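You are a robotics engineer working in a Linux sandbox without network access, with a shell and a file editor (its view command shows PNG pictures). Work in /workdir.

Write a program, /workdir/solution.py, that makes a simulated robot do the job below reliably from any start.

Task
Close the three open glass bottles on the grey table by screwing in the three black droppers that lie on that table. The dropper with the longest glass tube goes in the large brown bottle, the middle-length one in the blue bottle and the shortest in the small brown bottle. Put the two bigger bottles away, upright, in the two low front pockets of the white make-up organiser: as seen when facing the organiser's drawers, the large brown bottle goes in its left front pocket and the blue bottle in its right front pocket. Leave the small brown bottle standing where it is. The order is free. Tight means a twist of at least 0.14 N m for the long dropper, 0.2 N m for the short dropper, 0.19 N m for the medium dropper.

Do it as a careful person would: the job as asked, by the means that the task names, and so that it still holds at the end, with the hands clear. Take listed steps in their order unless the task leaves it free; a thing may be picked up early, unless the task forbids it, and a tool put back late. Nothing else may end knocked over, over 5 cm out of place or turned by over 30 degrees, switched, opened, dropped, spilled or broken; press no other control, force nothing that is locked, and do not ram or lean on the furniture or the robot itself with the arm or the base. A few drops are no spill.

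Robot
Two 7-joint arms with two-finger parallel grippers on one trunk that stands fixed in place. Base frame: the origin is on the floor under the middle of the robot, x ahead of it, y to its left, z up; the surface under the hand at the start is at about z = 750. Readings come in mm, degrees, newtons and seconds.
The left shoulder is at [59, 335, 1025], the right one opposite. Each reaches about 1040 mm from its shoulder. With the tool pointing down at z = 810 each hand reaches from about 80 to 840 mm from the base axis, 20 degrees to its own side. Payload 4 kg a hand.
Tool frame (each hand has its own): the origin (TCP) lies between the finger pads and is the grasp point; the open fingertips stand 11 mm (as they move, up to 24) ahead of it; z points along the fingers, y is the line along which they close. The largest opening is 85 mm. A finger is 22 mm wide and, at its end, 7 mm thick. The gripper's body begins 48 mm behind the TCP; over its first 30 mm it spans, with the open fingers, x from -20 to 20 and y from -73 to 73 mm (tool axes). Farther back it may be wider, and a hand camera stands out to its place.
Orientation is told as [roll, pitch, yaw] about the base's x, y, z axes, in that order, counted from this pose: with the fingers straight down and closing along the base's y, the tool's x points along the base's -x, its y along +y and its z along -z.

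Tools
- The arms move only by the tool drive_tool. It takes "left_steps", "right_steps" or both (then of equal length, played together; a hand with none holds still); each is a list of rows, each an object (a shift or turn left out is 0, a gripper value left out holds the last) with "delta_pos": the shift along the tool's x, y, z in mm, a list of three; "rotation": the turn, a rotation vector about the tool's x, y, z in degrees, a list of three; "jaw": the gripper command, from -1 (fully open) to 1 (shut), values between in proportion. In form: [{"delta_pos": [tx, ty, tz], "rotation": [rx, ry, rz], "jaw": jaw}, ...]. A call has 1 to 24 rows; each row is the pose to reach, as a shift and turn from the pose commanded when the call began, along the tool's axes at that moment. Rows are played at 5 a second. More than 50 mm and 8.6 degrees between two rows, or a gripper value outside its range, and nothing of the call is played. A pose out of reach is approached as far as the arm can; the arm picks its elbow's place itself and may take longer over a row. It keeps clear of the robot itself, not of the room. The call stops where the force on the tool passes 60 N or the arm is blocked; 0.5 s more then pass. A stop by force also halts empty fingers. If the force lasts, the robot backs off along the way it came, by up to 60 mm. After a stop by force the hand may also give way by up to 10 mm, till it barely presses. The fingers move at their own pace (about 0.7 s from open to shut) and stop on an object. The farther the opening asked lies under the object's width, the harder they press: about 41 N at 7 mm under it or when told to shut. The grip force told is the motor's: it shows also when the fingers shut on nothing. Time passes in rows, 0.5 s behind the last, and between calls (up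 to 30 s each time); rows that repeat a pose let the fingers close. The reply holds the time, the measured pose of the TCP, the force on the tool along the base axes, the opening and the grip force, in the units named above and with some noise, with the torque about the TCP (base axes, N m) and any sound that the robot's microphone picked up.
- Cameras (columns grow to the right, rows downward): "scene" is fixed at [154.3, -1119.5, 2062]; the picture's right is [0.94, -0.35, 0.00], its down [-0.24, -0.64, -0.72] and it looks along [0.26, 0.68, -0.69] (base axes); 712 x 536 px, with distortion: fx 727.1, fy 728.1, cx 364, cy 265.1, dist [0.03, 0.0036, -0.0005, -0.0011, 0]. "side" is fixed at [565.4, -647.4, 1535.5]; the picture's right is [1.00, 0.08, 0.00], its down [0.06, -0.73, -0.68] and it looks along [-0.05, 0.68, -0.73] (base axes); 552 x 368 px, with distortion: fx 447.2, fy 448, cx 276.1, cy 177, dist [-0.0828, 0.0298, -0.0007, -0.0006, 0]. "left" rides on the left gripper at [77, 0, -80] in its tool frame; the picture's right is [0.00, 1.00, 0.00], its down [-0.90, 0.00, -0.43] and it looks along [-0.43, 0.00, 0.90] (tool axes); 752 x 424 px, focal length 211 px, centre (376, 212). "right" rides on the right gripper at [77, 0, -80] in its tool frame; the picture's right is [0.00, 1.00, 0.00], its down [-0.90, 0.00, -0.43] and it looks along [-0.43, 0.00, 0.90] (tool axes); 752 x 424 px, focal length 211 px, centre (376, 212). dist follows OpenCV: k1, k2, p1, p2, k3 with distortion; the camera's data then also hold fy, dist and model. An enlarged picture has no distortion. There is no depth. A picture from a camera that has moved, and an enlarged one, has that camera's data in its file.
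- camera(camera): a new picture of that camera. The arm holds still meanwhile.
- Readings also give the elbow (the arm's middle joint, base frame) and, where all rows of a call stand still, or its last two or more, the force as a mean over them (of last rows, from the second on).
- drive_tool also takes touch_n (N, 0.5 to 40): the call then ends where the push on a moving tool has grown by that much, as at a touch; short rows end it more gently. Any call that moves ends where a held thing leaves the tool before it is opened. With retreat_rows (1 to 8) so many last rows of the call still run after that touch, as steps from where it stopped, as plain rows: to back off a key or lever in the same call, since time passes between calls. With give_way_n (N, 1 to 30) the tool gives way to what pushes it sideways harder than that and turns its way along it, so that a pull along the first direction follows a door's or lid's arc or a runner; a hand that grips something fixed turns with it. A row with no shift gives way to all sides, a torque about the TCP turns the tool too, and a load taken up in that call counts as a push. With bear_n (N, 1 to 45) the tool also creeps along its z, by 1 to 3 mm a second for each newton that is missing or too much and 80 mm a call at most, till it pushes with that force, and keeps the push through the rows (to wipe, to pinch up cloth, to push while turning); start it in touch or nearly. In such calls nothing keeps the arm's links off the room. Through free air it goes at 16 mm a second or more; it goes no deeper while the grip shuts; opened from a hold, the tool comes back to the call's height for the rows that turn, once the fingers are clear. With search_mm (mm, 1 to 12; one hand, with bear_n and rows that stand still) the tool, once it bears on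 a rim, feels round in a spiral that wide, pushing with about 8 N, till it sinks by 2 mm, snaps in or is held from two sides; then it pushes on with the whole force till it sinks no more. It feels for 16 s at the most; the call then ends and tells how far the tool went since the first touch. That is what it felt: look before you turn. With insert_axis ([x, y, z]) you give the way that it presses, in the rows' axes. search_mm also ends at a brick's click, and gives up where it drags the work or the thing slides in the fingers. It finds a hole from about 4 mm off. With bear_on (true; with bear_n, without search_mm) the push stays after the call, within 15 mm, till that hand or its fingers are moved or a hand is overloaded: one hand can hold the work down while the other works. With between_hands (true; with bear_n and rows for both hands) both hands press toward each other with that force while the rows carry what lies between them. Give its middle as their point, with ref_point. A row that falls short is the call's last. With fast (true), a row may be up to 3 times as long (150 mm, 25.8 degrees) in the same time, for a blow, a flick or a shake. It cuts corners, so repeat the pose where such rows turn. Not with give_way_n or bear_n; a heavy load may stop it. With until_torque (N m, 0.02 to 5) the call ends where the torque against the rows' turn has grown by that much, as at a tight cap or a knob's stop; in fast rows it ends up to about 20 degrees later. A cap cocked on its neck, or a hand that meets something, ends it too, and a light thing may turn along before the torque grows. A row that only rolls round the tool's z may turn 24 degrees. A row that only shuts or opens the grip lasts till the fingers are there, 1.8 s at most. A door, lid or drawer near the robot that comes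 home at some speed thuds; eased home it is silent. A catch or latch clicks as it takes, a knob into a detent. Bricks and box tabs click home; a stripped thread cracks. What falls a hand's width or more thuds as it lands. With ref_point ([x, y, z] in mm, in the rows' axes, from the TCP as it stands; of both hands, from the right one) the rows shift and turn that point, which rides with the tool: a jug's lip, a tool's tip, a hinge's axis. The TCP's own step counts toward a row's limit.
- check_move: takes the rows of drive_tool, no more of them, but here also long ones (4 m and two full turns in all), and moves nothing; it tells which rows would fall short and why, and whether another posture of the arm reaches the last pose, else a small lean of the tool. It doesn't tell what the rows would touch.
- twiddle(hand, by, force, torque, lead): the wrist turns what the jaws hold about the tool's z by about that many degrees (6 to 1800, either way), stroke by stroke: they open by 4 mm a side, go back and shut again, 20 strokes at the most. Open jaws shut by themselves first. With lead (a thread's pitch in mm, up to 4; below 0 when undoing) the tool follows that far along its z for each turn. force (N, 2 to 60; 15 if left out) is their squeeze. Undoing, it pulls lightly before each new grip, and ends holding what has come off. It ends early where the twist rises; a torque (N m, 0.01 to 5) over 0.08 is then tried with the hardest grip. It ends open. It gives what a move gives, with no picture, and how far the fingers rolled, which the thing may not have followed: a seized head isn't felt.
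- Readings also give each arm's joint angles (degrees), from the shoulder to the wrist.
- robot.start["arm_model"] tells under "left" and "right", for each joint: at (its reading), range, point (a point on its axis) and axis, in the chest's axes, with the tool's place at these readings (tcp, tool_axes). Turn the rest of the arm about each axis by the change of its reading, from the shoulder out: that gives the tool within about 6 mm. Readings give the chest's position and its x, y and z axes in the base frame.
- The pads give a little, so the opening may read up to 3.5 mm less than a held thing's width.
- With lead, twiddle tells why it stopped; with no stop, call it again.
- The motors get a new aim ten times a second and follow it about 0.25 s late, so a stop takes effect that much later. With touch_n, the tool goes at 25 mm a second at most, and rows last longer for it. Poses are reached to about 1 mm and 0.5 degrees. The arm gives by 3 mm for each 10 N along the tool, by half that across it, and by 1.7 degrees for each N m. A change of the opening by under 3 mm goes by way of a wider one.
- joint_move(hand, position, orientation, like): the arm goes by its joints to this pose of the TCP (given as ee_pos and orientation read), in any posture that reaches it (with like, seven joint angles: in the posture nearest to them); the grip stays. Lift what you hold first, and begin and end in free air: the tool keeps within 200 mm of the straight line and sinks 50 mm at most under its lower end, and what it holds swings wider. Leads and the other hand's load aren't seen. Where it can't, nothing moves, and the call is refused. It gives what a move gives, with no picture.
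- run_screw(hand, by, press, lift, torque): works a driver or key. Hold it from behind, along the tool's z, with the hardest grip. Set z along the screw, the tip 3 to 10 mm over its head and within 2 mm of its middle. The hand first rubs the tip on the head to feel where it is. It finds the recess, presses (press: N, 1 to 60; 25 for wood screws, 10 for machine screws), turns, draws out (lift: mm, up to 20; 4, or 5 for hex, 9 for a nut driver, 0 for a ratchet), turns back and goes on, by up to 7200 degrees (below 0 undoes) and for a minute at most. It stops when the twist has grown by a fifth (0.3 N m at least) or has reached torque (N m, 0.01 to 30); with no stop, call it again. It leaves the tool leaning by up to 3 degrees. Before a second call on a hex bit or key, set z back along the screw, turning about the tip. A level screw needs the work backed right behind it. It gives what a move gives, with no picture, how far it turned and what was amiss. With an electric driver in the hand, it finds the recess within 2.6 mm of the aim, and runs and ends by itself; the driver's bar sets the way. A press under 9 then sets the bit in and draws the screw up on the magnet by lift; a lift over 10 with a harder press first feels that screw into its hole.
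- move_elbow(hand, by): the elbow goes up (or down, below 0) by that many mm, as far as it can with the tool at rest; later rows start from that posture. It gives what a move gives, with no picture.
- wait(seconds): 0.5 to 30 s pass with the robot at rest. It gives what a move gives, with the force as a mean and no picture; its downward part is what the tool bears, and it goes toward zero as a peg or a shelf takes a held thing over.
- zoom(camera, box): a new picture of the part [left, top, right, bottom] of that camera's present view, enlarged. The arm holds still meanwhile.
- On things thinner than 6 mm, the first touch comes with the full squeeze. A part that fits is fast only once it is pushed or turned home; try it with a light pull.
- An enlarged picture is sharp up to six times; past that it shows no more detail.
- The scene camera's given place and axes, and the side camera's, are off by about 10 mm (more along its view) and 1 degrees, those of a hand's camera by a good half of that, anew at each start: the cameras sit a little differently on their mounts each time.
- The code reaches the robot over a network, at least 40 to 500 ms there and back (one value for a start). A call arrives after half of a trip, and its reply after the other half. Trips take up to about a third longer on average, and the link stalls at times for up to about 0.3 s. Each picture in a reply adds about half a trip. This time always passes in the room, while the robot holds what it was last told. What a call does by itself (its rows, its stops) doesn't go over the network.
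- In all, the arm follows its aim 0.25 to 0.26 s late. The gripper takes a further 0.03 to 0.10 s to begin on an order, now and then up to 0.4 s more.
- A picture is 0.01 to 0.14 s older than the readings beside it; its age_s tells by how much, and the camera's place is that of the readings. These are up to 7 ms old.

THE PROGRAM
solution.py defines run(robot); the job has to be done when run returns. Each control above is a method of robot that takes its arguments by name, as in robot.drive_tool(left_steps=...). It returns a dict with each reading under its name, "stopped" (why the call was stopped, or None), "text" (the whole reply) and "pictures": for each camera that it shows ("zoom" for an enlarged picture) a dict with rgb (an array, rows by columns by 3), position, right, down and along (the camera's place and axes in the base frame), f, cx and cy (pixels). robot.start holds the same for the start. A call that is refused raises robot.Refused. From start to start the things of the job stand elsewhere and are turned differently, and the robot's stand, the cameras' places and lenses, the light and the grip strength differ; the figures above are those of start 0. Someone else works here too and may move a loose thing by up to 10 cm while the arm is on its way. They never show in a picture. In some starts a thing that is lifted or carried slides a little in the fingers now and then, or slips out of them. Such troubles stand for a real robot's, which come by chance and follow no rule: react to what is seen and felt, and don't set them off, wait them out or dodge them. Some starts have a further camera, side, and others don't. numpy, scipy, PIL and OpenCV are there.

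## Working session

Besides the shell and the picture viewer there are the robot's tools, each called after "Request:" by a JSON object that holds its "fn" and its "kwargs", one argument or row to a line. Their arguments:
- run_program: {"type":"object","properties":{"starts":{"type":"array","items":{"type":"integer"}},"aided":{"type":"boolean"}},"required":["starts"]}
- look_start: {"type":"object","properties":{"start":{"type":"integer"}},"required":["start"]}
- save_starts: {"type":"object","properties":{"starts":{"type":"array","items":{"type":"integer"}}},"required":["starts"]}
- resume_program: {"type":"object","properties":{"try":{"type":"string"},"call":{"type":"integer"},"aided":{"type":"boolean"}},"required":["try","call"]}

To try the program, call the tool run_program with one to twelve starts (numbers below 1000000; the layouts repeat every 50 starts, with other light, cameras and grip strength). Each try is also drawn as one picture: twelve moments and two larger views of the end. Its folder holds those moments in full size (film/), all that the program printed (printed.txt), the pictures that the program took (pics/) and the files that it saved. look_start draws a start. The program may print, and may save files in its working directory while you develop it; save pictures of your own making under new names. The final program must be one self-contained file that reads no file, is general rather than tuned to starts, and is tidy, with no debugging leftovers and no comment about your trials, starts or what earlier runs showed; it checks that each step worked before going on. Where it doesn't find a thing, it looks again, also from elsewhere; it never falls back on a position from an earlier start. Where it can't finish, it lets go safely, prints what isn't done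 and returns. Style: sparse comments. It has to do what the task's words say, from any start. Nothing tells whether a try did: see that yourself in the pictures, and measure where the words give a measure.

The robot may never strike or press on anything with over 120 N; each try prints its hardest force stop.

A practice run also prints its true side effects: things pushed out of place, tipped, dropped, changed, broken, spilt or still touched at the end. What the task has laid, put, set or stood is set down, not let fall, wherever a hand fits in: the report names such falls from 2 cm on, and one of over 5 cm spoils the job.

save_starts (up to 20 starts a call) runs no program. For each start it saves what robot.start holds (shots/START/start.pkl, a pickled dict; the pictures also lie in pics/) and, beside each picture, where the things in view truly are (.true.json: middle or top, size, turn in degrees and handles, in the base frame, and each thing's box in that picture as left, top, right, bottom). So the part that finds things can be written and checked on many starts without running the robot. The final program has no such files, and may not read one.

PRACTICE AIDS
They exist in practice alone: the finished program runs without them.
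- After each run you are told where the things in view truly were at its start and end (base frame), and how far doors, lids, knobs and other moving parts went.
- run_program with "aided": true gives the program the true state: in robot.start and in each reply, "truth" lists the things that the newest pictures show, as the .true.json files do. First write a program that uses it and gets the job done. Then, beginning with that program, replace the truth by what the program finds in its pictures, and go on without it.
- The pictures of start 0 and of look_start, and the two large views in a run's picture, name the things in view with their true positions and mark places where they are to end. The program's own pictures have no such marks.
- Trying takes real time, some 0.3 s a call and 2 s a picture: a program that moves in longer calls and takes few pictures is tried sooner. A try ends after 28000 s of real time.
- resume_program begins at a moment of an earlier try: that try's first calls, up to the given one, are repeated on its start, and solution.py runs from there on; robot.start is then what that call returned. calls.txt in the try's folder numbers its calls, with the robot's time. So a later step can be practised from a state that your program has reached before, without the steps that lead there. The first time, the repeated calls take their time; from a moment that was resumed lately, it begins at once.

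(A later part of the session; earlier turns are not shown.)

```bash
cd /workdir && cat src/f_job.py
```

```text
# ---------------------------------------------------------------- the job

class Job:
    def __init__(self, robot):
        self.mover = Mover(robot)
        self.room = self.mover.room
        self.bottles = the_bottles()
        self.eyes = Eyes(self.mover, self.bottles)
        self.room.things = self.bottles + self.eyes.droppers
        self.missed = []  # places where a thing did not show, each with the place of the hand that looked
        self.exits = {}  # for each hand at work: the opening and the shifts by which it leaves

    # Grasping and letting go

    def miss(self, hand, thing, place):
        """A thing does not show at its place; that counts, unless a new search has found it there since."""
        sight = np.concatenate([place[:3, 3], self.mover.tool(hand)[:3, 3]])
        if not any(norm(sight - other) < 10 for other in self.missed):
            self.missed.append(sight)
            raise Trouble(f"the {thing.name} is not where it was")
        thing.place = place

    def look_again(self, hand, thing):
        """Make sure that a thing is still where it was."""
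        before = thing.place
        self.mover.call("wait", seconds=0.5)
        seen = self.eyes.spot_bottle(hand, thing) if thing in self.bottles else self.eyes.spot_dropper(hand, thing)
        if not seen or norm((thing.collar(thing.place) - thing.collar(before))[:3, 3]) > 7 \
                or thing.place[:3, 2] @ before[:3, 2] < 0.98:
            self.miss(hand, thing, before)

    def come_to(self, hand, thing, posture, opening, way):
        """Bring open fingers round a thing; way gives the path for the place where it is seen."""
        mover = self.mover
        mover.jaws(hand, opening)
        mover.travel(hand, posture)
        for other in self.eyes.gone(hand, thing):
            self.miss(hand, other, other.place)
        self.look_again(hand, thing)
        high, first = mover.aim[hand], way(thing.place)[0]
        self.exits[hand] = (opening, [(high[2, 3] - first[2, 3]) * UP])
        mover.glide(hand, first, step=20)
        self.look_again(hand, thing)
        path = way(thing.place)
        self.exits[hand][1].insert(0, (path[0] - path[-1])[:3, 3])
        if not mover.drive(hand, path[:-1], touch_n=5):
            mover.settle(hand, path[-2], 1.0)
            mover.glide(hand, shifted(mover.aim[hand], (path[-1] - path[-2])[:3, 3]), touch_n=5)
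        if norm((mover.tool(hand) - path[-1])[:3, 3]) > 4:
            raise Trouble(f"the {hand} hand touched something on its way to the {thing.name}")
        mover.settle(hand, path[-1])

    def shut_on(self, hand, width, name):
        found = self.mover.jaws(hand, 0)
        if not width - 4 < found < width + 2.5:
            raise Trouble(f"the {hand} hand shut to {found:.0f} mm, which is not the {name}")
        return found

    def leave(self, hand):
        """Open, and draw back."""
        if hand in self.exits:
            opening, shifts = self.exits.pop(hand)
            self.mover.held[hand] = None
            self.mover.jaws(hand, opening)
            for shift in shifts:
                self.mover.glide(hand, shifted(self.mover.aim[hand], shift), step=15)

    def rest(self):
        for hand in sorted(HANDS, key=lambda h: -self.mover.tool(h)[2, 3]) * 2:
            self.mover.rest(hand)

    # Droppers

    def pick(self, thing, hand, grasp=SLANTING):
        """Take up a lying dropper, or a fallen bottle, by the collar."""
        mover = self.mover
        posture = plan_pick(mover, hand, thing, thing.collar(thing.place), grasp)
        if posture is None:
            raise NoWay(f"there is no room to pick up the {thing.name}")
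        self.come_to(hand, thing, posture, WIDE, lambda place: pick_path(thing.collar(place), grasp))
        log('dropper', lying_values(thing.collar(thing.place)), truth=thing)
        self.shut_on(hand, 2 * COLLAR_RADIUS, thing.name)
        mover.take(hand, thing)
        mover.grip[hand][1, 3] -= thing.collar(mover.grip[hand])[1, 3]
        for rise in (35, 35):
            mover.glide(hand, shifted(mover.aim[hand], rise * UP), step=10)
            self.check_grip(hand)
        del self.exits[hand]

    def check_grip(self, hand):
        if self.mover.opening(hand) < 17:
            raise Trouble(f"the {self.mover.held[hand].name} has slipped in the {hand} hand")

    def lay_down(self, hand, thing, grasp=SLANTING, picker=None):
        """Lay a held dropper on the table where the picker can take it up."""
        mover = self.mover
        spots = free_spots(self.room, (560, SIDE[hand] * 20, self.room.table), 45, [])
        for spot, direction in itertools.product(spots[:150:3], (-SIDE[picker or hand] * 35, 0)):
            head = lying([*spot + COLLAR_RADIUS * UP, direction, 0])
            if self.room.gap(moved_balls(head, thing.shape()), table=False) > 35:
                posture = plan_pick(mover, hand, thing, head, grasp)
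                if posture is not None and (picker is None or plan_pick(mover, picker, thing, head) is not None):
                    break
        else:
            raise NoWay(f"there is no room to lay down the {thing.name}")
        mover.travel(hand, posture)
        path = pick_path(head, grasp)
        mover.glide(hand, path[0], step=20, touch_n=3)
        self.exits[hand] = (WIDE, [130 * UP])
        mover.glide(hand, path[-1], step=4, touch_n=3)
        self.leave(hand)
        thing.place = head

    def any_grasp(self, thing, grasps):
        """The first hand and grasp with which a lying thing can be picked up."""
        head = thing.collar(thing.place)
        for grasp, hand in itertools.product(grasps, sorted(HANDS, key=lambda h: -SIDE[h] * head[1, 3])):
            if plan_pick(self.mover, hand, thing, head, grasp) is not None:
                return hand, grasp
        raise NoWay(f"there is no room to pick up the {thing.name}")

    def relay(self, dropper, picker):
        """Move a dropper that can't be picked up as it lies."""
        hand, grasp = self.any_grasp(dropper, FROM_TOP + [SLANTING])
        self.pick(dropper, hand, grasp)
        self.lay_down(hand, dropper, grasp, picker)

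    # Closing a bottle

    def close(self, bottle):
        """Close a bottle; or, where that can't be done as things lie, move one of them so that it can."""
        mover, dropper = self.mover, bottle.dropper
        options = [s for s in (plan_station(mover, bottle, bottle.place[:3, 3], w) for w in HANDS) if s]
        if not options:
            return self.make_room(bottle)
        options.sort(key=lambda s: -s.ease)
        station = next((s for s in options if bottle.capped
                        or plan_pick(mover, s.worker, dropper, dropper.place) is not None), None)
        if station is None:
            return self.relay(dropper, options[0].worker)
        log('station', vars(station))
        worker = station.worker
        if bottle.capped:
            mover.jaws(worker, WIDE)
        else:
            self.pick(dropper, worker)
        mover.travel(worker, station.working)
        self.hold(bottle, station)
        self.exits[worker] = (WIDE, [60 * UP, station.back])
        if bottle.capped:
            mover.glide(worker, shifted(mover.aim[worker], -station.back), step=15)
            rim = bottle.collar(bottle.place)[:3, 3]
            if mover.glide(worker, turn_pose(rim, station.second, PICK_LEAN), step=5, touch_n=4):
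                raise Trouble(f"the {worker} hand touched something on its way to the {dropper.name}")
        else:
            self.insert(bottle, station)
        twist = self.screw(bottle, station)
        bottle.closed = True
        print(f"The {bottle.name} is closed with the {dropper.name}, to a twist of {twist:.2f} N m.")
        self.leave(worker)
        self.leave(station.holder)

    def make_room(self, bottle):
        """Carry a bottle to where both hands can work on it."""
        for spot in free_spots(self.room, bottle.place[:3, 3], 70, [bottle])[:60:6]:
            if any(plan_station(self.mover, bottle, spot, w) for w in HANDS) and plan_carry(self.mover, bottle, spot):
                bottle.stowed = False
                return self.carry(bottle, spot)
        raise NoWay(f"there is no room to close the {bottle.name}")

    def hold(self, bottle, station):
        mover, hand = self.mover, station.holder
        self.come_to(hand, bottle, station.holding, 2 * bottle.radius + 14,
                     lambda place: hold_path(place[:3, 3], station.hold))
        self.shut_on(hand, 2 * bottle.radius, bottle.name)
        self.eyes.spot_bottle(hand, bottle)
        tool = mover.tool(hand)
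        aside = carry(inverse(tool), carry(bottle.place, bottle.height * UP))[1]
        bottle.place = shifted(bottle.place, -aside * tool[:3, 1] * (1, 1, 0))

    def measure_grip(self, bottle, station):
        """See with the holder's camera how the dropper lies in the worker's fingers."""
        mover, hand, dropper = self.mover, station.worker, bottle.dropper
        mouth = carry(bottle.place, bottle.height * UP)
        high, grip = mouth + (dropper.tube + HOVER) * UP, mover.grip[hand]
        views, tools = [], []
        for rise, direction in ((ABOVE, station.second), (0, station.second), (0, station.first)):
            self.check_grip(hand)
            if mover.glide(hand, upright(grip, high + rise * UP, direction), step=15, touch_n=4):
                raise Trouble(f"the {dropper.name} touched something above the bottle")
            mover.call("wait", seconds=0.5)
            shown = [mouth + 5 * UP, mouth + min(62, dropper.tube + HOVER) * UP]
            views.append(self.eyes.close(station.holder, shown, 6) or self.eyes.wide(station.holder))
            tools.append(mover.tool(hand))
        found, strength = fit_tube(views[1:], tools[1:], views[0], grip, dropper.tube)
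        log('grip', found[:3, 3], found[:3, 2], strength * 100, held=(hand, dropper, found))
        if strength < 0.008:
            raise Trouble(f"the tube of the {dropper.name} does not show above the bottle")
        mover.grip[hand] = found

    def insert(self, bottle, station):
        """Bring the tube into the bottle and the collar over its neck; where that fails, draw the tube out again."""
        mover, hand = self.mover, station.worker
        waiting = mover.aim[hand]
        try:
            self.enter(bottle, station)
            self.seat(bottle, station)
        except FAULTS:
            mover.glide(hand, shifted(mover.aim[hand], (waiting - mover.aim[hand])[2, 3] * UP), step=10)
            mover.glide(hand, waiting, step=15)
            del self.exits[hand]
            raise
        bottle.capped, mover.held[hand] = True, None

    def lower(self, bottle, station, start, by, step, within):
        """Lower the dropper till it touches something; start and the result are its rim's offsets from the mouth."""
        mover, hand = self.mover, station.worker
        mouth, grip = carry(bottle.place, bottle.height * UP), mover.grip[hand]
        begin = upright(grip, mouth + start, station.first)
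        mover.glide(hand, shifted(mover.aim[hand], (begin - mover.tool(hand))[2, 3] * UP), step=10)
        mover.settle(hand, begin, within)
        mover.glide(hand, shifted(mover.aim[hand], -by * UP), step=step, touch_n=3)
        self.check_grip(hand)
        return carry(mover.tool(hand), grip[:3, 3]) - mouth

    def enter(self, bottle, station):
        """Bring the tube into the bottle; after a miss measure again, and at last feel round for the mouth."""
        mover, hand, tube = self.mover, station.worker, bottle.dropper.tube

        def goes_in(aside):
            height = self.lower(bottle, station, (tube + 8) * UP + aside, tube + 4, 4, 0.8)[2]
            log('tube in', height)
            if height > 8:
                mover.glide(hand, shifted(mover.aim[hand], (tube + HOVER - height) * UP), step=10)
            return height <= 8

        for _ in range(3):
            width = mover.opening(hand)
            self.measure_grip(bottle, station)
            if abs(mover.opening(hand) - width) < 0.25 and goes_in(0):
                return
        if not any(goes_in(3 * heading(station.hold[0] + direction)) for direction in (0, 180, 90, 270)):
            raise Trouble(f"the tube of the {bottle.dropper.name} does not go into the bottle")

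    def seat(self, bottle, station):
        """Feel for the place where the collar drops over the neck."""
        # Each landing on the lip makes it less likely that the neck is there; the holder sees depth less well.
        places = level_grid(5, 0.25)
        deep = places @ heading(station.hold[0])
        likely = np.exp(-deep ** 2 / 4.5 - ((places ** 2).sum(1) - deep ** 2) / 1.6)
        for _ in range(20):
            aside = places[ndimage.gaussian_filter(likely.reshape(41, 41), 3).argmax()]
            rim = self.lower(bottle, station, 3 * UP + aside, 18, 1.5, 0.5)
            log('collar', rim)
            if rim[2] < -SEATED / 2:
                return
            likely *= 1 - 0.9 * np.exp(-(np.linalg.norm((places - rim)[:, :2], axis=1) / 1.3) ** 4)
        raise Trouble(f"the collar of the {bottle.dropper.name} does not go over the neck")

    def twist(self, hand, axis, count):
        """The clockwise twist that a hand puts on an upright axis, as a mean of so many readings."""
        mover, readings = self.mover, []
        for _ in range(count):
            mover.call("wait", seconds=0.5)
            lever = (mover.tool(hand)[:3, 3] - axis) / 1000
            readings.append(mover.state[hand + "_ft_torque"][2] + np.cross(lever, mover.state[hand + "_mean force"])[2])
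        return float(np.mean(readings))

    def regrip(self, station, rim, direction):
        """Open, swing round the collar and grip it anew."""
        mover, hand = self.mover, station.worker
        goal, now = turn_pose(rim, direction, station.lean), mover.aim[hand]
        swing = wrap(direction - bearing(now[:3, 2]))
        count = int(abs(swing) / 7.5) + 1
        path = [swung(now, rim, swing * k / count * UP) for k in range(1, count + 1)]
        mover.jaws(hand, LOOSE)
        mover.drive(hand, path[:-1] + between(path[-1], goal, 15))
        mover.settle(hand, goal, 1.0)
        self.shut_on(hand, 2 * COLLAR_RADIUS, "collar")

    def stroke(self, bottle, station, rim, sense, torque):
        """Turn the collar along its thread, in (sense 1) or out (-1); gives why it stopped, if it did."""
        mover, hand = self.mover, station.worker
        begin, facing = mover.aim[hand], bearing(mover.tool(hand)[:3, 2])
        stopped = mover.drive(hand, [shifted(swung(begin, rim, -a * UP), -a / 360 * PITCH * UP)
                                     for a in sense * np.arange(5, station.stroke + 1, 5)], until_torque=torque)
        bottle.turned = max(bottle.turned + wrap(facing - bearing(mover.tool(hand)[:3, 2])), 0.0)
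        return stopped

    def screw(self, bottle, station):
        """Screw the collar down, stroke by stroke; gives the twist that it took."""
        mover, hand = self.mover, station.worker
        rim = carry(bottle.place, (bottle.height - SKIRT + 1) * UP)
        for count in range(int(1200 / station.stroke)):
            self.regrip(station, rim, station.first)
            if count < 2 or bottle.turned < 110:
                mover.glide(hand, shifted(mover.aim[hand], -2 * UP), step=1, touch_n=2)
            if not self.stroke(bottle, station, rim, 1, 0.15):
                continue
            log('stroke', bottle.turned, truth=bottle.dropper)
            if bottle.turned < ASKEW:
                for _ in range(int(bottle.turned / station.stroke) + 2):
                    self.regrip(station, rim, station.first - station.stroke)
                    self.stroke(bottle, station, rim, -1, 0.5)
                continue
            twist = self.tighten(bottle, station, rim)
            if twist > bottle.tight + SURE:
                return twist
        raise Trouble(f"the {bottle.dropper.name} does not screw down tight")

    def tighten(self, bottle, station, rim):
        """Turn on in small steps till the twist is well over what tight means; gives the greatest twist."""
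        mover, hand = self.mover, station.worker
        wanted = max(1.5 * bottle.tight, bottle.tight + 0.1)
        self.regrip(station, rim, station.first)
        seen = []
        for _ in range(int(station.stroke / 2)):
            mover.glide(hand, swung(mover.aim[hand], rim, -2 * UP))
            seen.append(self.twist(hand, rim, 1))
            if seen[-1] > bottle.tight + SURE:
                seen[-1] = self.twist(hand, rim, 4)
            if seen[-1] >= wanted or (len(seen) > 7 and max(seen[-5:]) < 0.09):
                break
        log('twist', np.array(seen) * 100, truth=bottle.dropper)
        return max(seen)

    # Carrying a bottle

    def carry(self, bottle, goal):
        """Carry a bottle by its collar, or its neck, and set it down at a place."""
        mover, plan = self.mover, plan_carry(self.mover, bottle, goal)
        if plan is None:
            raise NoWay(f"there is no way to carry the {bottle.name}")
        hand, posture, grasp, corners, end = plan
        planned = bottle.place
        self.come_to(hand, bottle, posture, WIDE, lambda place: approach(shifted(grasp, (place - planned)[:3, 3])))
        width = self.shut_on(hand, 2 * COLLAR_RADIUS if bottle.capped else 19, bottle.name)
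        grasp = mover.aim[hand]
        mover.take(hand, bottle)
        back = [grasp]  # the way back to the last place with free table below
        for corner in [shifted(grasp, (corners[0] - grasp)[2, 3] * UP)] + corners[1:]:
            stopped = mover.glide(hand, corner, step=10)
            log('  leg', mover.opening(hand), stopped)
            if mover.opening(hand) < 5:
                raise Trouble(f"the {bottle.name} has slipped out of the {hand} hand")
            if stopped:
                break
            over_goal = norm((corner - end)[:2, 3]) < 1
            back = [corner] + (back if over_goal else [])
            slid = abs(mover.opening(hand) - width) > 0.25 or mover.state[hand + "_gripper_force"] < 12
            if slid and not over_goal:
                break
        else:
            if self.set_down(hand, end):
                mover.call("wait", seconds=0.5)
                if not self.eyes.spot_bottle(hand, bottle):
                    raise Trouble(f"the {bottle.name} does not stand where it was set down")
                return
        mover.drive(hand, through([mover.aim[hand]] + back), touch_n=6)
        self.set_down(hand, shifted(mover.aim[hand], (grasp - mover.aim[hand])[2, 3] * UP))
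        raise Trouble(f"the {bottle.name} slid or met something, and was set down on the way")

    def set_down(self, hand, end):
        """Lower a held bottle till it stands, and let go; False where it meets something too early."""
        mover = self.mover
        mover.glide(hand, shifted(end, -6 * UP), step=4, touch_n=3)
        log('down', mover.tool(hand)[2, 3] - end[2, 3], bool(mover.state['stopped']), mover.opening(hand))
        if mover.tool(hand)[2, 3] - end[2, 3] > SAG + 4:
            return False
        mover.held[hand].place = pose((end @ mover.grip[hand])[:3, 3])
        self.exits[hand] = (LOOSE, [retreat(end)])
        self.leave(hand)
        return True

    def stand_up(self, bottle):
        """Set a fallen bottle on its foot again."""
        hand, grasp = self.any_grasp(bottle, FALLEN)
        bottle.stowed = False
        self.pick(bottle, hand, grasp)
        self.put_bottle(hand, bottle)

    def put_bottle(self, hand, bottle):
        """Stand a held bottle on a free spot of the table."""
        mover = self.mover
        spots = free_spots(self.room, (640, 100 * bottle.pocket, self.room.table), 65, [])
        plan = plan_setting(mover, hand, bottle, mover.grip[hand], spots[:90:3])
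        if plan is None:
            raise NoWay(f"there is no room to set down the {bottle.name}")
        posture, end = plan
        mover.travel(hand, posture)
        if not self.set_down(hand, end):
            raise Trouble(f"the {bottle.name} met something before it stood")

    # The whole

    def let_go(self):
        """Put down what is held, and take the hands out of the way."""
        mover = self.mover
        for hand in sorted(HANDS, key=lambda h: -mover.tool(h)[2, 3]):
            if mover.opening(hand) < 5:
                mover.held[hand] = None
            if mover.held[hand] is None:
                self.leave(hand)
        for hand, thing in mover.held.items():
            if thing is not None:
                self.exits.pop(hand, None)
                mover.rest(OTHER[hand])
                (self.put_bottle if thing in self.bottles else self.lay_down)(hand, thing)
        self.rest()

    def recover(self):
        """Let go safely and see anew where everything is."""
        self.let_go()
        self.eyes.review()

    def step(self, bottle):
        self.let_go()
        if bottle.place is None or (bottle.dropper.place is None and not bottle.capped):
            raise Unseen(f"the {bottle.name} or its dropper is not to be seen")
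        if not bottle.standing():
            self.stand_up(bottle)
        elif not bottle.closed:
            if bottle.stowed:
                bottle.home = bottle.place[:3, 3]
            self.close(bottle)
        else:
            self.carry(bottle, self.room.goal(bottle))
            bottle.stowed = True

    def work(self):
        """Take the next step for one bottle after the other, till a last look finds all done or nothing helps."""
        setbacks, reviewed = dict.fromkeys(self.bottles, 0), False
        for _ in range(40):
            left = [b for b in self.bottles if not b.done() and setbacks[b] < 8]
            if not left and reviewed:
                break
            reviewed = not left
            if left:
                bottle = min(left, key=lambda b: setbacks[b] // 4)
                try:
                    log('step', bottle.name, save=True)
                    self.step(bottle)
                    continue
                except FAULTS as fault:
                    log('TROUBLE', repr(fault), save=True)
                    print(f"Setback: {fault}")
                    setbacks[bottle] += 2 if isinstance(fault, NoWay) else 3 if isinstance(fault, Unseen) else 1
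            persist(self.recover)

    def begin(self):
        self.rest()
        for hand in HANDS:
            self.mover.jaws(hand, 10)
        self.eyes.survey()
        log('survey', self.eyes.mounts, self.room.table, self.room.organiser[:3, 3])

    def left_undone(self):
        for bottle in self.bottles:
            if not bottle.closed:
                yield f"the {bottle.name} is not closed"
            if not (bottle.stowed and bottle.standing()):
                yield f"the {bottle.name} was not seen standing in its place"
        yield from (f"the {hand} hand still holds the {thing.name}" for hand, thing in self.mover.held.items() if thing)

    def run(self):
        if persist(self.begin):
            self.work()
        persist(self.let_go)
        undone = "; ".join(self.left_undone())
        print(f"Not done: {undone}." if undone else "Done: all three bottles are closed and in their places.")


def persist(action):
    """Try something up to three times; True once it has worked."""
    for _ in range(3):
        try:
            action()
            return True
        except FAULTS as fault:
            log('TROUBLE in', action.__name__, repr(fault))
            print(f"Setback: {fault}")
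    return False


def run(robot):
    Job(robot).run()
```

```bash
cd /workdir && cat src/b_world.py; cat runs/033_start42/printed.txt; tail -n 60 runs/033_start42/calls.txt | cut -c1-150 | head -5
```

```text
# ---------------------------------------------------------------- the things of the job

SKIRT = 12.7  # how far a tight collar reaches down over the neck
SEATED = 9.4  # the same before its thread takes
PITCH = 2.7
SURE = 0.04  # N m by which a measured twist has to pass what tight means
ASKEW = 250.0  # a collar that binds within so many degrees sits askew, and is turned back


class Thing:
    """Something loose; place is its frame in the room, or None while it is held or not found."""
    place = None

    def balls(self):
        return moved_balls(self.place, self.shape())


class Dropper(Thing):
    """A dropper; its frame has z along the glass tube from the middle of the collar's rim."""

    def __init__(self, name, tube):
        self.name, self.tube = name, tube

    def shape(self):
        balls = [(0, 0, -9, 12), (0, 0, -25, 7), (0, 0, -36, 7)]
        return np.array(balls + [(0, 0, z, 4) for z in np.linspace(4, self.tube - 3, 10)], float)

    def collar(self, place):
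        return place


class Bottle(Thing):
    """A glass bottle; its frame has z up its axis from the middle of its foot."""

    def __init__(self, name, colour, radius, shoulder, height, dropper, tight, pocket):
        self.name, self.colour, self.dropper, self.tight, self.pocket = name, colour, dropper, tight, pocket
        self.radius, self.shoulder, self.height = radius, shoulder, height
        self.capped = self.closed = False
        self.turned = 0.0  # how far its dropper has been screwed in
        self.stowed = not pocket
        self.home = None  # where it ends if it has no pocket

    def shape(self):
        r = self.radius
        balls = [(0, 0, z, r + 1) for z in np.linspace(r, self.shoulder, 8)] + [(0, 0, self.height - 9, 11.5)]
        balls += [(0.7 * r * x, 0.7 * r * y, 0.4 * r, 0.4 * r) for x, y in ((1, 0), (-1, 0), (0, 1), (0, -1))]
        if self.capped:
            balls += [(0, 0, self.height + z, r) for z, r in ((0, 11.5), (13, 7), (23, 7))]
        return np.array(balls, float)

    def collar(self, place):
        """The frame of its dropper when that is screwed in."""
        return place @ pose((self.height - SKIRT) * UP, turn((180, 0, 0)))

    def done(self):
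        return self.closed and self.stowed and self.standing()

    def standing(self):
        return self.place is not None and self.place[2, 2] > 0.9


def the_bottles():
    return [Bottle("large brown bottle", "brown", 21.0, 82.0, 111.0, Dropper("long dropper", 89.6), 0.14, 1),
            Bottle("blue bottle", "blue", 16.2, 52.0, 79.0, Dropper("medium dropper", 57.6), 0.19, -1),
            Bottle("small brown bottle", "brown", 12.3, 36.0, 58.0, Dropper("short dropper", 36.6), 0.20, 0)]


# Boxes (low and high corner) in the organiser's frame: x into it, y to its left, z up,
# from the middle of the foot of its front.
ORGANISER_BOXES = np.array(
    [((0, -81, 0), (185, 81, 124)), ((-24, -14, 22), (0, 16, 122)), ((25, -60, 0), (80, 60, 178)),
     ((85, -85, 0), (185, 85, 260)), ((0, -192, 0), (9, 192, 76)), ((83, -192, 0), (185, 192, 112)),
     ((0, -192, 0), (185, 192, 5)), ((185, -2000, 0), (400, 2000, 2000)),
     ((-60, -2000, 0), (185, -340, 220)), ((-60, 340, 0), (185, 2000, 220))]
    + [((x, y, 0), (x + 28, y + 7, top)) for y in (-192, 185) for x, top in ((0, 92), (28, 106), (56, 118))], float)
POCKET = np.array([45.0, 137.0, 7.0])
# What is kept clear of until the table has been seen, in the base's axes from the table's height.
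UNSEEN_BOXES = np.array([((0, -2000, 0), (2000, 2000, 140)), ((720, -2000, 0), (2000, 2000, 270))], float)


class Room:
    """What is known of the table and of what stands on it."""

    def __init__(self, table):
        self.table = table
        self.organiser = None
        self.things = []

    def goal(self, bottle):
        """Where a bottle's foot is to end."""
        return carry(self.organiser, POCKET * (1, bottle.pocket, 1)) if bottle.pocket else bottle.home

    def before(self, point):
        """Whether a point lies on the robot's side of the organiser, or beside it."""
        x, y, _ = (-1, 0, 0) if self.organiser is None else carry(inverse(self.organiser), point)
        return x < 0 or abs(y) > 200

    def gap(self, balls, apart=(), table=True):
        """The least distance from the balls to the room, leaving out the things named apart."""
        gap = (balls[:, 2] - balls[:, 3]).min() - self.table if table else np.inf
        frame, boxes = self.organiser, ORGANISER_BOXES
        if frame is None:
            frame, boxes = pose(self.table * UP), UNSEEN_BOXES
        p = carry(inverse(frame), balls[:, :3])[:, None]
        out = np.maximum(np.maximum(boxes[:, 0] - p, p - boxes[:, 1]), 0)
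        gap = min(gap, (np.sqrt((out ** 2).sum(2)) - balls[:, 3:]).min())
        others = [t.balls() for t in self.things if t.place is not None and t not in apart]
        return min(gap, ball_gap(balls, np.vstack(others))) if others else gap


# ---------------------------------------------------------------- moving

REST = np.array([340.0, 440.0, 1030.0])


class Mover:
    """Plans and makes the moves of both arms."""

    def __init__(self, robot):
        self.robot = robot
        self.state = robot.start
        self.arms = {h: Arm(robot.start, h) for h in HANDS}
        self.room = Room(750.0)
        self.aim = {h: self.tool(h) for h in HANDS}
        self.held = {h: None for h in HANDS}
        self.grip = {h: None for h in HANDS}
        self.random = np.random.default_rng(0)

    def call(self, name, **arguments):
        try:
            reply = getattr(self.robot, name)(**arguments)
        except self.robot.Refused as refusal:
            raise Refusal(f"{name} was refused: {refusal}") from refusal
        self.state = {**self.state, **reply}
        return reply

    def tool(self, hand):
        angles = Rotation.from_euler("xyz", self.state[hand + "_orientation"], degrees=True)
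        return pose(self.state[hand + "_ee_pos"], angles.as_matrix() @ TOOL_DOWN)

    def joints(self, hand):
        return np.array(self.state[hand + "_joint angles"], float)

    def opening(self, hand):
        return float(np.clip(self.state[hand + "_width"], 0, 85))

    def take(self, hand, thing):
        """From now on the thing rides with the hand; grip is its frame in the tool."""
        self.held[hand], self.grip[hand], thing.place = thing, inverse(self.tool(hand)) @ thing.place, None

    def body(self, hand, q=None, opening=None):
        """The arm, its hand and what that holds, as balls."""
        q = self.joints(hand) if q is None else q
        own = hand_balls(self.opening(hand) if opening is None else opening)
        if self.held[hand] is not None:
            own = np.vstack([own, moved_balls(self.grip[hand], self.held[hand].shape())])
        return np.vstack([moved_balls(self.arms[hand].chain(q)[0], own), self.arms[hand].balls(q)])

    def postures(self, hand, goal):
        """Joint angles that reach the goal, with the elbow up and out, the easiest first."""
        arm, s = self.arms[hand], SIDE[hand]
        wrist = carry(goal, (0, 0, -310)) - arm.points[1]
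        if norm(wrist) > 728:
            return []
        found = []
        for twist, roll, bend in itertools.product((-45, -5, -85), (30, -120), (70, -70)):
            seed = np.array([-s * bearing(wrist) + twist * 0.7, 35, twist, 90, roll, bend, 0.0])
            axes = arm.chain(seed)[0][:3, :3].T @ goal[:3, :3]
            seed[6] = s * bearing([axes[0, 0] + axes[1, 1], axes[1, 0] - axes[0, 1]])
            q = arm.solve(goal, seed)
            if q is not None and arm.slack(wrap(q)) > 5 and all(np.abs(wrap(q - f)).max() > 12 for f in found):
                found.append(wrap(q))
        return sorted(found, key=lambda q: self.strain(hand, q))

    def strain(self, hand, q):
        arm = self.arms[hand]
        return (abs(q[2] + 40) / 40 + 3 * max(0.0, 1 - arm.slack(q) / 35) + 2 * max(0.0, 1 - abs(q[5]) / 25)
                + (0.5 if q[5] < 0 else 0.0) + max(0.0, q[1] - 70) / 20)

    def follow(self, hand, q, path):
        """The postures along a path of the tool, or None where the arm can't follow it."""
        arm, postures = self.arms[hand], []
        for T in path:
            nearest = arm.solve(T, q, rounds=8)
            if nearest is None or arm.slack(nearest) < 6 or nearest[3] < 14 or np.abs(nearest - q).max() > 35:
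                return None
            q = nearest
            postures.append(q)
        return postures

    def plan(self, hand, path, other=None):
        """The best posture from which the arm follows the path, clear of the room and of the balls other."""
        best = None
        for q in self.postures(hand, path[0])[:4]:
            postures = self.follow(hand, q, path)
            if postures is None:
                continue
            links = np.vstack([self.arms[hand].balls(p) for p in postures[::2] + postures[-1:]])
            if self.room.gap(links) < 15 or (other is not None and ball_gap(links, other) < 25):
                continue
            strain = max(self.strain(hand, p) for p in postures)
            if best is None or strain < best[0]:
                best = (strain, postures)
        return best

    def route(self, hand, goal, direct=True):
        """Joint-space corners of a free way to a posture."""
        arm, start = self.arms[hand], self.joints(hand)
        other = self.body(OTHER[hand])

        def room_for(q):
            balls = self.body(hand, q)
            own = balls[:-14]
            return min(self.room.gap(balls), ball_gap(balls, other) - 10,
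                       (own[:, 0] - own[:, 3]).min() - 190, ball_gap(own, balls[-14:-9]) - 10)

        ends = [(q, min(room_for(q) - 3, 30)) for q in (start, goal)]

        def free(a, b):
            count = int(np.abs(b - a).max() / 3) + 2
            for k in self.random.permutation(count):
                q = a + (b - a) * k / (count - 1)
                need = min([30] + [gap + 0.3 * np.abs(q - end).max() for end, gap in ends])
                if room_for(q) < need:
                    return False
            return True

        if direct and free(start, goal):
            return [goal]

        def raised(q, rise):
            T = arm.chain(q)[0]
            postures = self.follow(hand, q, between(T, shifted(T, (-0.4 * rise, SIDE[hand] * 0.3 * rise, rise))))
            return q if postures is None else postures[-1]

        for rise in (60, 140, 220) if direct else ():
            a, b = raised(start, rise), raised(goal, rise)
            for corners in ([b], [a], [a, b]):
                way = [start] + corners + [goal]
                if all(free(*leg) for leg in zip(way, way[1:])):
                    return way[1:]
        a, b = raised(start, 80), raised(goal, 80)
        a, b = a if free(start, a) else start, b if free(b, goal) else goal
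        for attempt in range(300):
            via = a + (b - a) * self.random.uniform(0.2, 0.8) + self.random.normal(0, 10 + attempt / 8, 7)
            if arm.slack(via) > 8 and -110 < via[2] < 10 and free(a, via) and free(via, b):
                return [q for q in (a, via, b) if q is not start and q is not goal] + [goal]
        raise NoWay(f"no free way for the {hand} arm")

    def travel(self, hand, goal):
        """Go by the joints to a posture; by another way where the robot refuses one."""
        for attempt in range(5):
            corners = self.route(hand, goal, attempt == 0)
            if all(self.stretch(hand, q) for corner in corners for q in self.legs(hand, corner)):
                return
        raise NoWay(f"the {hand} arm refuses a move")

    def legs(self, hand, goal):
        """Postures on the way to a goal, between which the tool goes nearly straight."""
        for count in range(1, 8):
            legs = np.linspace(self.joints(hand), goal, count + 1)
            if all(self.nearly_straight(self.arms[hand], a, b) for a, b in zip(legs, legs[1:])):
                break
        return legs[1:]

    def stretch(self, hand, q):
        """One straight move in joint space, shortened by rows while the robot refuses it; False where it can't be."""
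        arm = self.arms[hand]
        goal = arm.chain(q)[0]
        angles = Rotation.from_matrix(goal[:3, :3] @ TOOL_DOWN).as_euler("xyz", degrees=True)
        for share in (0.35, 0.5, 1.0):
            try:
                self.call("joint_move", hand=hand, position=goal[:3, 3].tolist(), orientation=angles.tolist(),
                          like=q.tolist())
                self.aim[hand] = self.tool(hand) if self.state["stopped"] else goal
                break
            except Refusal:
                log('refused', hand, self.joints(hand), q)
                begin = self.joints(hand)
                part = begin + (q - begin) * share
                corners = [arm.chain(p)[0] for p in np.linspace(begin, part, 8)[1:]]
                path = [T for a, b in zip([self.aim[hand]] + corners, corners) for T in between(a, b, 25)]
                postures = self.follow(hand, begin, path)
                if postures is None or np.abs(postures[-1] - part).max() > 30:
                    return False
                if self.drive(hand, path):
                    break
        if self.state["stopped"]:
            raise Trouble(f"the {hand} arm was stopped: {self.state['stopped']}")
        return True

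    def reach(self, hand, goal):
        """Go to a pose in free air; False where there is no room or no way."""
        other = self.body(OTHER[hand])
        plan = self.plan(hand, [goal], other)
        if plan is None:
            return False
        balls = self.body(hand, plan[1][0])
        if min(self.room.gap(balls), ball_gap(balls, other)) < 20:
            return False
        try:
            self.travel(hand, plan[1][0])
        except NoWay:
            return False
        return True

    def resting(self, hand):
        return norm(self.tool(hand)[:3, 3] - REST * (1, SIDE[hand], 1)) < 15

    def rest(self, hand):
        """Take a hand out of the way, to its own side."""
        return self.resting(hand) or self.reach(hand, pose(REST * (1, SIDE[hand], 1), slant(SIDE[hand] * 50, 0)))

    @staticmethod
    def nearly_straight(arm, a, b):
        way = np.array([arm.chain(q)[0][:3, 3] for q in np.linspace(a, b, 9)])
        off = np.linalg.norm(way - np.linspace(way[0], way[-1], 9), axis=1).max()
        return off < 120 and way[:, 2].min() > min(way[0, 2], way[-1, 2]) - 30

    def drive(self, hand, poses, opening=None, **options):
        """Play one row for each pose; gives why it stopped, if it did."""
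        for first in range(0, len(poses), 24):
            rows = []
            for T in poses[first:first + 24]:
                step = inverse(self.aim[hand]) @ T
                rows.append({"delta_pos": step[:3, 3].tolist(), "rotation": turn_of(step[:3, :3]).tolist()})
                if opening is not None:
                    rows[-1]["jaw"] = float(np.clip(1 - opening / 42.5, -1, 1))
            self.call("drive_tool", **{hand + "_steps": rows}, **options)
            self.aim[hand] = self.tool(hand) if self.state["stopped"] else T
            if self.state["stopped"]:
                break
        return self.state["stopped"]

    def glide(self, hand, goal, step=40.0, angle=7.0, **options):
        return self.drive(hand, between(self.aim[hand], goal, step, angle), **options)

    def jaws(self, hand, opening):
        self.drive(hand, [self.aim[hand]], opening)
        return self.opening(hand)

    def settle(self, hand, goal, within=0.6):
        """Take out what the arm is off from a pose close by."""
        for _ in range(5):
            now = self.tool(hand)
            off, spin = goal[:3, 3] - now[:3, 3], turn_of(goal[:3, :3] @ now[:3, :3].T)
            if norm(off * (1, 1, 0.6)) < within and norm(spin) < within:
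                break
            self.glide(hand, pose(self.aim[hand][:3, 3] + 0.7 * off, turn(0.7 * spin) @ self.aim[hand][:3, :3]))
The large brown bottle is closed with the long dropper, to a twist of 0.28 N m.
The blue bottle is closed with the medium dropper, to a twist of 0.30 N m.
Setback: there is no room to pick up the short dropper
Setback: there is no room to pick up the short dropper
Setback: there is no room to pick up the short dropper
Setback: there is no room to pick up the short dropper
Not done: the small brown bottle is not closed.
458 808.1 s joint_move
459 817.0 s joint_move
460 824.7 s joint_move
461 825.9 s wait
462 826.0 s camera
```

```bash
cd /workdir && cat src/a_geom.py; ls dev | tr '\n' ' '; ls shots | tr '\n' ' '
```

```text
"""Close three dropper bottles and put the two bigger ones away in the organiser.

Everything is found with the hand cameras. One hand holds a bottle while the other puts its dropper in
and screws it tight. Lengths are in mm, angles in degrees; poses and frames are 4 x 4 matrices.
"""
import itertools

import cv2
import numpy as np
from scipy import ndimage
from scipy.optimize import least_squares
from scipy.spatial.transform import Rotation

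HANDS = ("left", "right")
OTHER = {"left": "right", "right": "left"}
SIDE = {"left": 1.0, "right": -1.0}
UP = np.array([0.0, 0.0, 1.0])
TOOL_DOWN = np.diag([-1.0, 1.0, -1.0])


class Trouble(Exception):
    """A step did not work; the message says what was seen or felt."""


class NoWay(Trouble):
    """A move could not be planned."""


class Unseen(Trouble):
    """A thing was not found."""


class Refusal(Trouble):
    """The robot refused a call."""


FAULTS = (Trouble, ValueError, IndexError, cv2.error)  # the latter where a fit breaks down on a poor picture


# ---------------------------------------------------------------- geometry

def norm(v):
    return float(np.linalg.norm(v))


def unit(v):
    return np.asarray(v, float) / norm(v)


def wrap(angle):
    return (angle + 180.0) % 360.0 - 180.0


def heading(angle):
    return np.array([np.cos(np.radians(angle)), np.sin(np.radians(angle)), 0.0])


def bearing(v):
    return float(np.degrees(np.arctan2(v[1], v[0])))


def turn(vector):
    """Rotation matrix of a rotation vector in degrees."""
    return cv2.Rodrigues(np.radians(np.asarray(vector, float)))[0]


def turn_of(matrix):
    return Rotation.from_matrix(matrix).as_rotvec(degrees=True)


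def pose(position=(0, 0, 0), axes=np.eye(3)):
    T = np.eye(4)
    T[:3, :3] = axes
    T[:3, 3] = position
    return T


def inverse(T):
    return pose(-T[:3, :3].T @ T[:3, 3], T[:3, :3].T)


def carry(T, points):
    return np.asarray(points, float) @ T[:3, :3].T + T[:3, 3]


def shifted(T, shift):
    return pose(T[:3, 3] + shift, T[:3, :3])


def swung(T, centre, vector):
    R = turn(vector)
    return pose(centre + R @ (T[:3, 3] - centre), R @ T[:3, :3])


def slant(direction, lean, camera_up=False):
    """Tool axes: fingers lean from straight down toward a direction and close level."""
    R = turn([0, 0, direction]) @ turn([0, -lean, 0]) @ TOOL_DOWN
    return R @ turn([0, 0, 180]) if camera_up else R


def tool_at(point, axes, local):
    """The tool pose that puts a point given in tool axes on a point of the room."""
    return pose(np.asarray(point, float) - axes @ np.asarray(local, float), axes)


def between(A, B, step=40.0, angle=7.0):
    shift, spin = B[:3, 3] - A[:3, 3], turn_of(B[:3, :3] @ A[:3, :3].T)
    n = int(max(norm(shift) / step, norm(spin) / angle)) + 1
    return [pose(A[:3, 3] + shift * k / n, turn(spin * k / n) @ A[:3, :3]) for k in range(1, n + 1)]


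# ---------------------------------------------------------------- the robot's own shape

def finger_reach(opening):
    """How far the fingertips stand ahead of the TCP."""
    return np.sqrt(57.15 ** 2 - (opening / 2 - 5.2) ** 2) - 32.3


def hand_balls(opening):
    """The hand as balls (x, y, z, radius) in tool axes; the first 16 are the fingertips."""
    tip, half = finger_reach(opening), opening / 2
    balls = [(x, s * (half + 6), tip - back, 6.5) for s in (-1, 1) for x in (-5, 5) for back in (6, 15, 24, 33)]
    near = np.array([half + 22, tip - 50])
    far = np.array([53 + 0.13 * opening, -64 - 0.24 * opening])
    for s in (-1, 1):
        for x in (-8, 8):
            balls.append((x, s * (half + 9), tip - 45, 9))
            balls += [(x, s * y, z, 11) for y, z in np.linspace(near, far, 4)]
            balls.append((x, s * 42, -82, 11))
    balls += [(0, y, z, 18) for y in (-22, 0, 22) for z in (-68, -92)]
    balls += [(26 * np.cos(a), 26 * np.sin(a), -114, 13) for a in np.arange(8) * np.pi / 4]
    balls += [(0, 0, z, 39) for z in (-140, -165, -190, -215)]
    balls += [(-45, y, z, 13) for y in (-5, 5) for z in (-95, -112)]
    balls += [(82, 0, -98, 19), (50, 0, -118, 7), (63, 0, -111, 7)]
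    balls += [(x, y, -154, 15) for x in (45, 66) for y in (-36, -12, 12, 36)]
    return np.array(balls, float)


def moved_balls(T, balls):
    return np.column_stack([carry(T, balls[:, :3]), balls[:, 3]])


def ball_gap(a, b):
    if not len(a) or not len(b):
        return np.inf
    square = (a[:, :3] ** 2).sum(1)[:, None] + (b[:, :3] ** 2).sum(1) - 2 * a[:, :3] @ b[:, :3].T
    return float((np.sqrt(np.maximum(square, 0)) - a[:, 3:] - b[:, 3]).min())


class Arm:
    """Kinematics of one arm, from the model that the robot gives."""

    def __init__(self, start, hand):
        model = start["arm_model"][hand]
        chest = pose(start["chest position"], np.array(start["chest axes"]).T)
        self.hand = hand
        self.zero = np.array(model["at"], float)
        self.low, self.high = np.array(model["range"], float).T
        self.points = carry(chest, model["point"])
        self.axes = np.array([unit(chest[:3, :3] @ a) for a in model["axis"]])
        self.tool = chest @ pose(model["tcp"], Rotation.from_matrix(np.array(model["tool_axes"]).T).as_matrix())
        self.skew = np.array([np.cross(np.eye(3), a) for a in self.axes])
        self.skew2 = self.skew @ self.skew

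    def chain(self, q):
        a = np.radians(q - self.zero)[:, None, None]
        steps = np.eye(3) + np.sin(a) * self.skew + (1 - np.cos(a)) * self.skew2
        R, t = np.eye(3), np.zeros(3)
        points, axes = np.empty((7, 3)), np.empty((7, 3))
        for k in range(7):
            points[k], axes[k] = R @ self.points[k] + t, R @ self.axes[k]
            R = R @ steps[k]
            t = points[k] - R @ self.points[k]
        return pose(R @ self.tool[:3, 3] + t, R @ self.tool[:3, :3]), points, axes

    def solve(self, goal, q, rounds=30):
        """The joint angles nearest to q that reach the goal, or None."""
        q = np.array(q, float)
        for _ in range(rounds):
            T, points, axes = self.chain(q)
            spin = cv2.Rodrigues(goal[:3, :3] @ T[:3, :3].T)[0].ravel()
            error = np.concatenate([(goal[:3, 3] - T[:3, 3]) / 300, spin])
            if norm(error) < 2e-3:
                return q
            r = (T[:3, 3] - points) / 300
            J = np.vstack([(axes[:, [1, 2, 0]] * r[:, [2, 0, 1]] - axes[:, [2, 0, 1]] * r[:, [1, 2, 0]]).T, axes.T])
            step = np.degrees(J.T @ np.linalg.solve(J @ J.T + 1e-3 * np.eye(6), error))
            q += step * min(1.0, 30 / np.abs(step).max())
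        return None

    def slack(self, q):
        """Degrees to the nearest joint limit."""
        return float(np.minimum(q - self.low, self.high - q).min())

    def balls(self, q):
        T, points, _ = self.chain(q)
        upper = np.linspace(points[1], points[3], 8)[2:]
        lower = np.linspace(points[3], points[5], 7)[1:]
        wrist = carry(T, [(0, 0, -245), (0, 0, -280)])
        return np.column_stack([np.vstack([upper, lower, wrist]), [54] * 6 + [50] * 6 + [42, 48]])
aid.py base0.py c_vision_v1.py env.py final_v1.py final_v2.py handview.py layouts.py load.py moved.py old_heads.py ortho.py rec.py show.py spots.py sub.py t1.py t10.py t11.py t12.py t13.py t14.py t15.py t16.py t17.py t18.py t19.py t2.py t20.py t21.py t22.py t23.py t24.py t25.py t26.py t27.py t28.py t29.pkl t29.py t3.py t30.py t31.py t4.py t5.py t6.py t7.py t8.py t9.py tr.py trace.py tw.py x_1.py x_2.py x_3.py x_4.py x_5.py x_6.py x_7.py x_8.py x_9.py x_calib.py x_fall.py x_j.py x_r.py x_s.py x_test.py 0 1 10 11 12 13 14 15 16 17 18 19 2 20 21 22 23 24 25 26 27 28 29 3 4 5 6 7 8 9 
```

```bash
cd /workdir && cat dev/layouts.py; echo ------; cat dev/spots.py; echo ------; cat dev/moved.py; echo -----; cat dev/rec.py; echo -----; cat dev/x_test.py; echo -----; cat dev/x_r.py; echo ----; cat dev/x_j.py; cat dev/sub.py
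```

```text
import json
def truth_of(s):
    T={}
    for f in glob.glob(f'/workdir/shots/{s}/pics/*.true.json'):
        for t in json.load(open(f))['things']: T[t['name']]=t
    return T
class FakeRobot:
    class Refused(Exception): pass
    def __init__(s,n): s.start=pickle.load(open(f'/workdir/shots/{n}/start.pkl','rb'))
def org_from(T):
    for n,d in (('perfume bottle',(-51,-16.5)),('organiser right front pocket',(-46.5,134.5)),('organiser left front pocket',(-46.5,-134.5))):
        if n in T:
            c=T[n].get('centre',T[n].get('top')); return pose((c[0]+d[0],c[1]+d[1],750))
def dropper_from(t):
    L=t['size'][2]; tube=L-39.4; d=t['yaw']+90; dip=90-t['tilt']
    P=lying([*t['centre'],d,dip]); P[:3,3]-=P[:3,2]*(tube-39.4)/2; P[2,3]=760.5
    return P
BN=('large dropper bottle','lavender bottle','slim dropper bottle'); DN=('long dropper','medium dropper','short dropper')
def scene(m,T):
    B=the_bottles()
    for b,n,d in zip(B,BN,DN): b.place=pose((*T[n]['centre'][:2],750)); b.dropper.place=dropper_from(T[d])
    m.room.organiser=org_from(T); m.room.things=B+[b.dropper for b in B]
    return B
------
import sys,re,glob,numpy as np
for f in sorted(glob.glob(f'/workdir/runs/{sys.argv[1]}/log.txt')):
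    on=False
    for l in open(f):
        on|=' tubes ' in l
        m=re.search(r'spot (\w+).*?\[(.*?)\] (\S+) \|T(\d+) \[(.*?)\]',l)
        if m and on:
            p=np.array(m[2].split(),float); t=np.array(m[5].split(','),float); e=np.hypot(*(p-t)[:2]); ok=float(m[3])>(20 if m[1]=='blue' else 33)
            if (ok and e>float(sys.argv[2])) or (not ok and e<5): print(f.split('/')[-2],l.split()[0],m[1],l.split('bottle')[1].split()[0],(p-t)[:2].round(1),m[3])
------
import sys,glob,os,pickle; import numpy as np
for p in sorted(sum([glob.glob('/workdir/runs/'+g) for g in sys.argv[1:]],[])):
    if not os.path.exists(p+'/rec.pkl'): continue
    first={}; told=set(); out=[]; st={}
    with open(p+'/rec.pkl','rb') as f:
        while True:
            try: n,name,k,d=pickle.load(f)
            except EOFError: break
            st.update(d)
            for t in d.get('truth',[]) or []:
                c=np.array(t.get('centre',t.get('top')),float); first.setdefault(t['name'],c)
                if t['name'] not in told and np.linalg.norm(c-first[t['name']])>6:
                    told.add(t['name'])
                    near=min(np.linalg.norm(np.array(st[h+'_ee_pos'])-c) for h in('left','right'))
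                    if c[2]-first[t['name']][2]<20 and not(c[2]-first[t['name']][2]>5): out.append(f"{n}:{t['name']} {first[t['name']]}->{c} near{near:.0f}")
    print(os.path.basename(p),out)
-----

import pickle as _pk, time as _tm
np.set_printoptions(precision=1,suppress=True,linewidth=200)
class Rec:
    def __init__(s,robot):
        s._r=robot; s.start=robot.start; s.Refused=robot.Refused; s.n=0; s.truth={}; s.truth_n={}; s.state_name=''; s.f=open('rec.pkl','wb'); s.put('start',{},robot.start)
    def put(s,name,k,r):
        for t in r.get('truth',[]) or []: s.truth[t['name']]=t; s.truth_n[t['name']]=s.n
        d={a:b for a,b in r.items() if a!='pictures'}
        d['pictures']={c:{a:(cv2.imencode('.png',b)[1] if a=='rgb' else b) for a,b in p.items()} for c,p in r.get('pictures',{}).items()}
        _pk.dump((s.n,name,k,d),s.f); s.f.flush()
    def __getattr__(s,name):
        def f(**k):
            r=getattr(s._r,name)(**k); s.n+=1; s.put(name,k,r); return r
        return f
def look_pose(target,direction,lean,dist,camera_up=False):
    R=slant(direction,lean,camera_up); al=R@np.array([-.43,0,.903])
    return tool_at(np.array(target)-al*dist,R,(77,0,-80))
def pproj(pic,P):
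    d=np.asarray(P,float)-pic['position']; z=d@np.array(pic['along'])
    return np.stack([pic['cx']+pic['f']*(d@np.array(pic['right']))/z,pic['cy']+pic['f']*(d@np.array(pic['down']))/z],-1)
-----
def until(i):
    J=JOB; b=J.bottles[i]
    for _ in range(6):
        if b.done(): break
        try: log('step',b.name,save=True); J.step(b)
        except Trouble as t: log('TROUBLE',str(t)); persist(J.recover)
def askew():
    global ASKEW
    J=JOB; ASKEW=500; old=J.stroke
    def st(b,s,r,sense,t):
        global ASKEW
        if sense<0: ASKEW=250
        o=old(b,s,r,sense,t); log(' st',sense,b.turned,bool(o),J.mover.state[s.worker+'_contact_force']); return o
    J.stroke=st
def wrong(th,d): th.place=shifted(th.place,d)
def once(name,count,f):
    J=JOB; old=getattr(J,name); c=[0]
    def g(*a,**k):
        c[0]+=1
        if c[0]==count: f(*a,**k)
        return old(*a,**k)
    setattr(J,name,g)
def drop(hand): JOB.mover.jaws(hand,42); JOB.mover.jaws(hand,0)
def fail(*a): raise Trouble('test')
def testAB():
    once('check_grip',1,drop); once('stroke',3,fail); until(1)
    J=JOB; b=J.bottles[2]; J.let_go(); b.home=b.place[:3,3]
    try:
        log('relay'); J.relay(b.dropper,'left'); J.let_go(); log('make room'); J.make_room(b)
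    except Trouble as t: log('TROUBLE',repr(t)); persist(J.recover)
    J.work(); J.let_go()
-----
RESUME=('028_start61',222,'testAB()')
----
BN={'large brown bottle':'large dropper bottle','blue bottle':'lavender bottle','small brown bottle':'slim dropper bottle'}
RESUME=None
def log(*a,truth=None,held=None,save=False):
    m=JOB.mover; r=m.robot; o=[]
    for x in a:
        if isinstance(x,dict): x={k:v for k,v in x.items() if k not in('holding','held','working')}; x=' '.join(f'{k}={v if not isinstance(v,(float,tuple)) else np.round(v,1)}' for k,v in x.items())
        o.append(f'{x:.1f}' if isinstance(x,(float,np.floating)) else (str(np.round(x,3).tolist()) if isinstance(x,np.ndarray) and abs(x).max()<=1 else str(x)[:160]))
    if held: truth=held[1]
    if truth is not None and r.truth:
        t=r.truth.get(BN.get(truth.name,truth.name))
        if t: o.append(f"|T{r.truth_n.get(t['name'])} {t['centre']} y{t['yaw']} t{t['tilt']}")
        if t and held:
            T=m.tool(held[0]); o.append(f"err {carry(held[2],(0,0,(truth.tube-39.4)/2))-carry(inverse(T),t['centre'])}")
    print(r.n,f"{m.state['time']:.0f}s",*o,flush=True)
    if save:
        th=JOB.room.things
        with open('states.pkl','ab') as f: _pk.dump((r.n,dict(things=[{k:v for k,v in vars(t).items() if k!='dropper'} for t in th],table=JOB.room.table,org=JOB.room.organiser,mounts=JOB.eyes.mounts,exits=JOB.exits,aim=m.aim,grip=m.grip,held={h:t and th.index(t) for h,t in m.held.items()},state={k:v for k,v in m.state.items() if k not in('pictures','truth')})),f)
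def restore(J,run,n):
    with open(f'/workdir/runs/{run}/states.pkl','rb') as f:
        while True:
            k,d=_pk.load(f)
            if k==n: break
    m=J.mover; th=J.room.things
    for t,v in zip(th,d['things']): vars(t).update(v)
    J.room.table=d['table']; J.room.organiser=d['org']; J.eyes.mounts=d['mounts']; J.eyes.doubt=.3; J.exits=d['exits']; m.aim=d['aim']; m.grip=d['grip']
    m.held={h:None if i is None else th[i] for h,i in d['held'].items()}; m.state={**m.state,**d['state']}
def run(robot):
    global JOB
    import sys,traceback; OUT=sys.stdout; F=sys.stdout=open('log.txt','w')
    r=Rec(robot)
    if RESUME:
        with open(f'/workdir/runs/{RESUME[0]}/rec.pkl','rb') as f: s0=_pk.load(f)[3]
        for p in s0['pictures'].values(): p['rgb']=cv2.imdecode(p['rgb'],1)
        r.start={**s0,**{k:v for k,v in r.start.items() if k!='pictures'}}; r.n=RESUME[1]
    JOB=Job(r)
    try:
        if RESUME:
            restore(JOB,*RESUME[:2]); exec(RESUME[2],globals())
        else: JOB.run()
    except Exception as t:
        log('TROUBLE FATAL',repr(t),save=True); traceback.print_exc(file=F)
    finally:
        log('END',[(b.closed,b.stowed) for b in JOB.bottles])
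        sys.stdout=OUT; F.close(); L=open('log.txt').read().splitlines(); print('\n'.join([l[:130] for l in L if 'TROUBLE' in l][:5]+L[-1:]))
def sub(p,*pairs):
    s=open('/workdir/'+p).read()
    for a,b in pairs:
        assert a in s,(p,a)
        s=s.replace(a,b)
    open('/workdir/'+p,'w').write(s)
```

Request:
{"fn": "save_starts", "kwargs": {
  "starts": [42]
}}

```text
shots/42: start.pkl, pics/000_scene.true.json, pics/000_right.true.json, pics/000_left.true.json, pics/000_side.true.json
```

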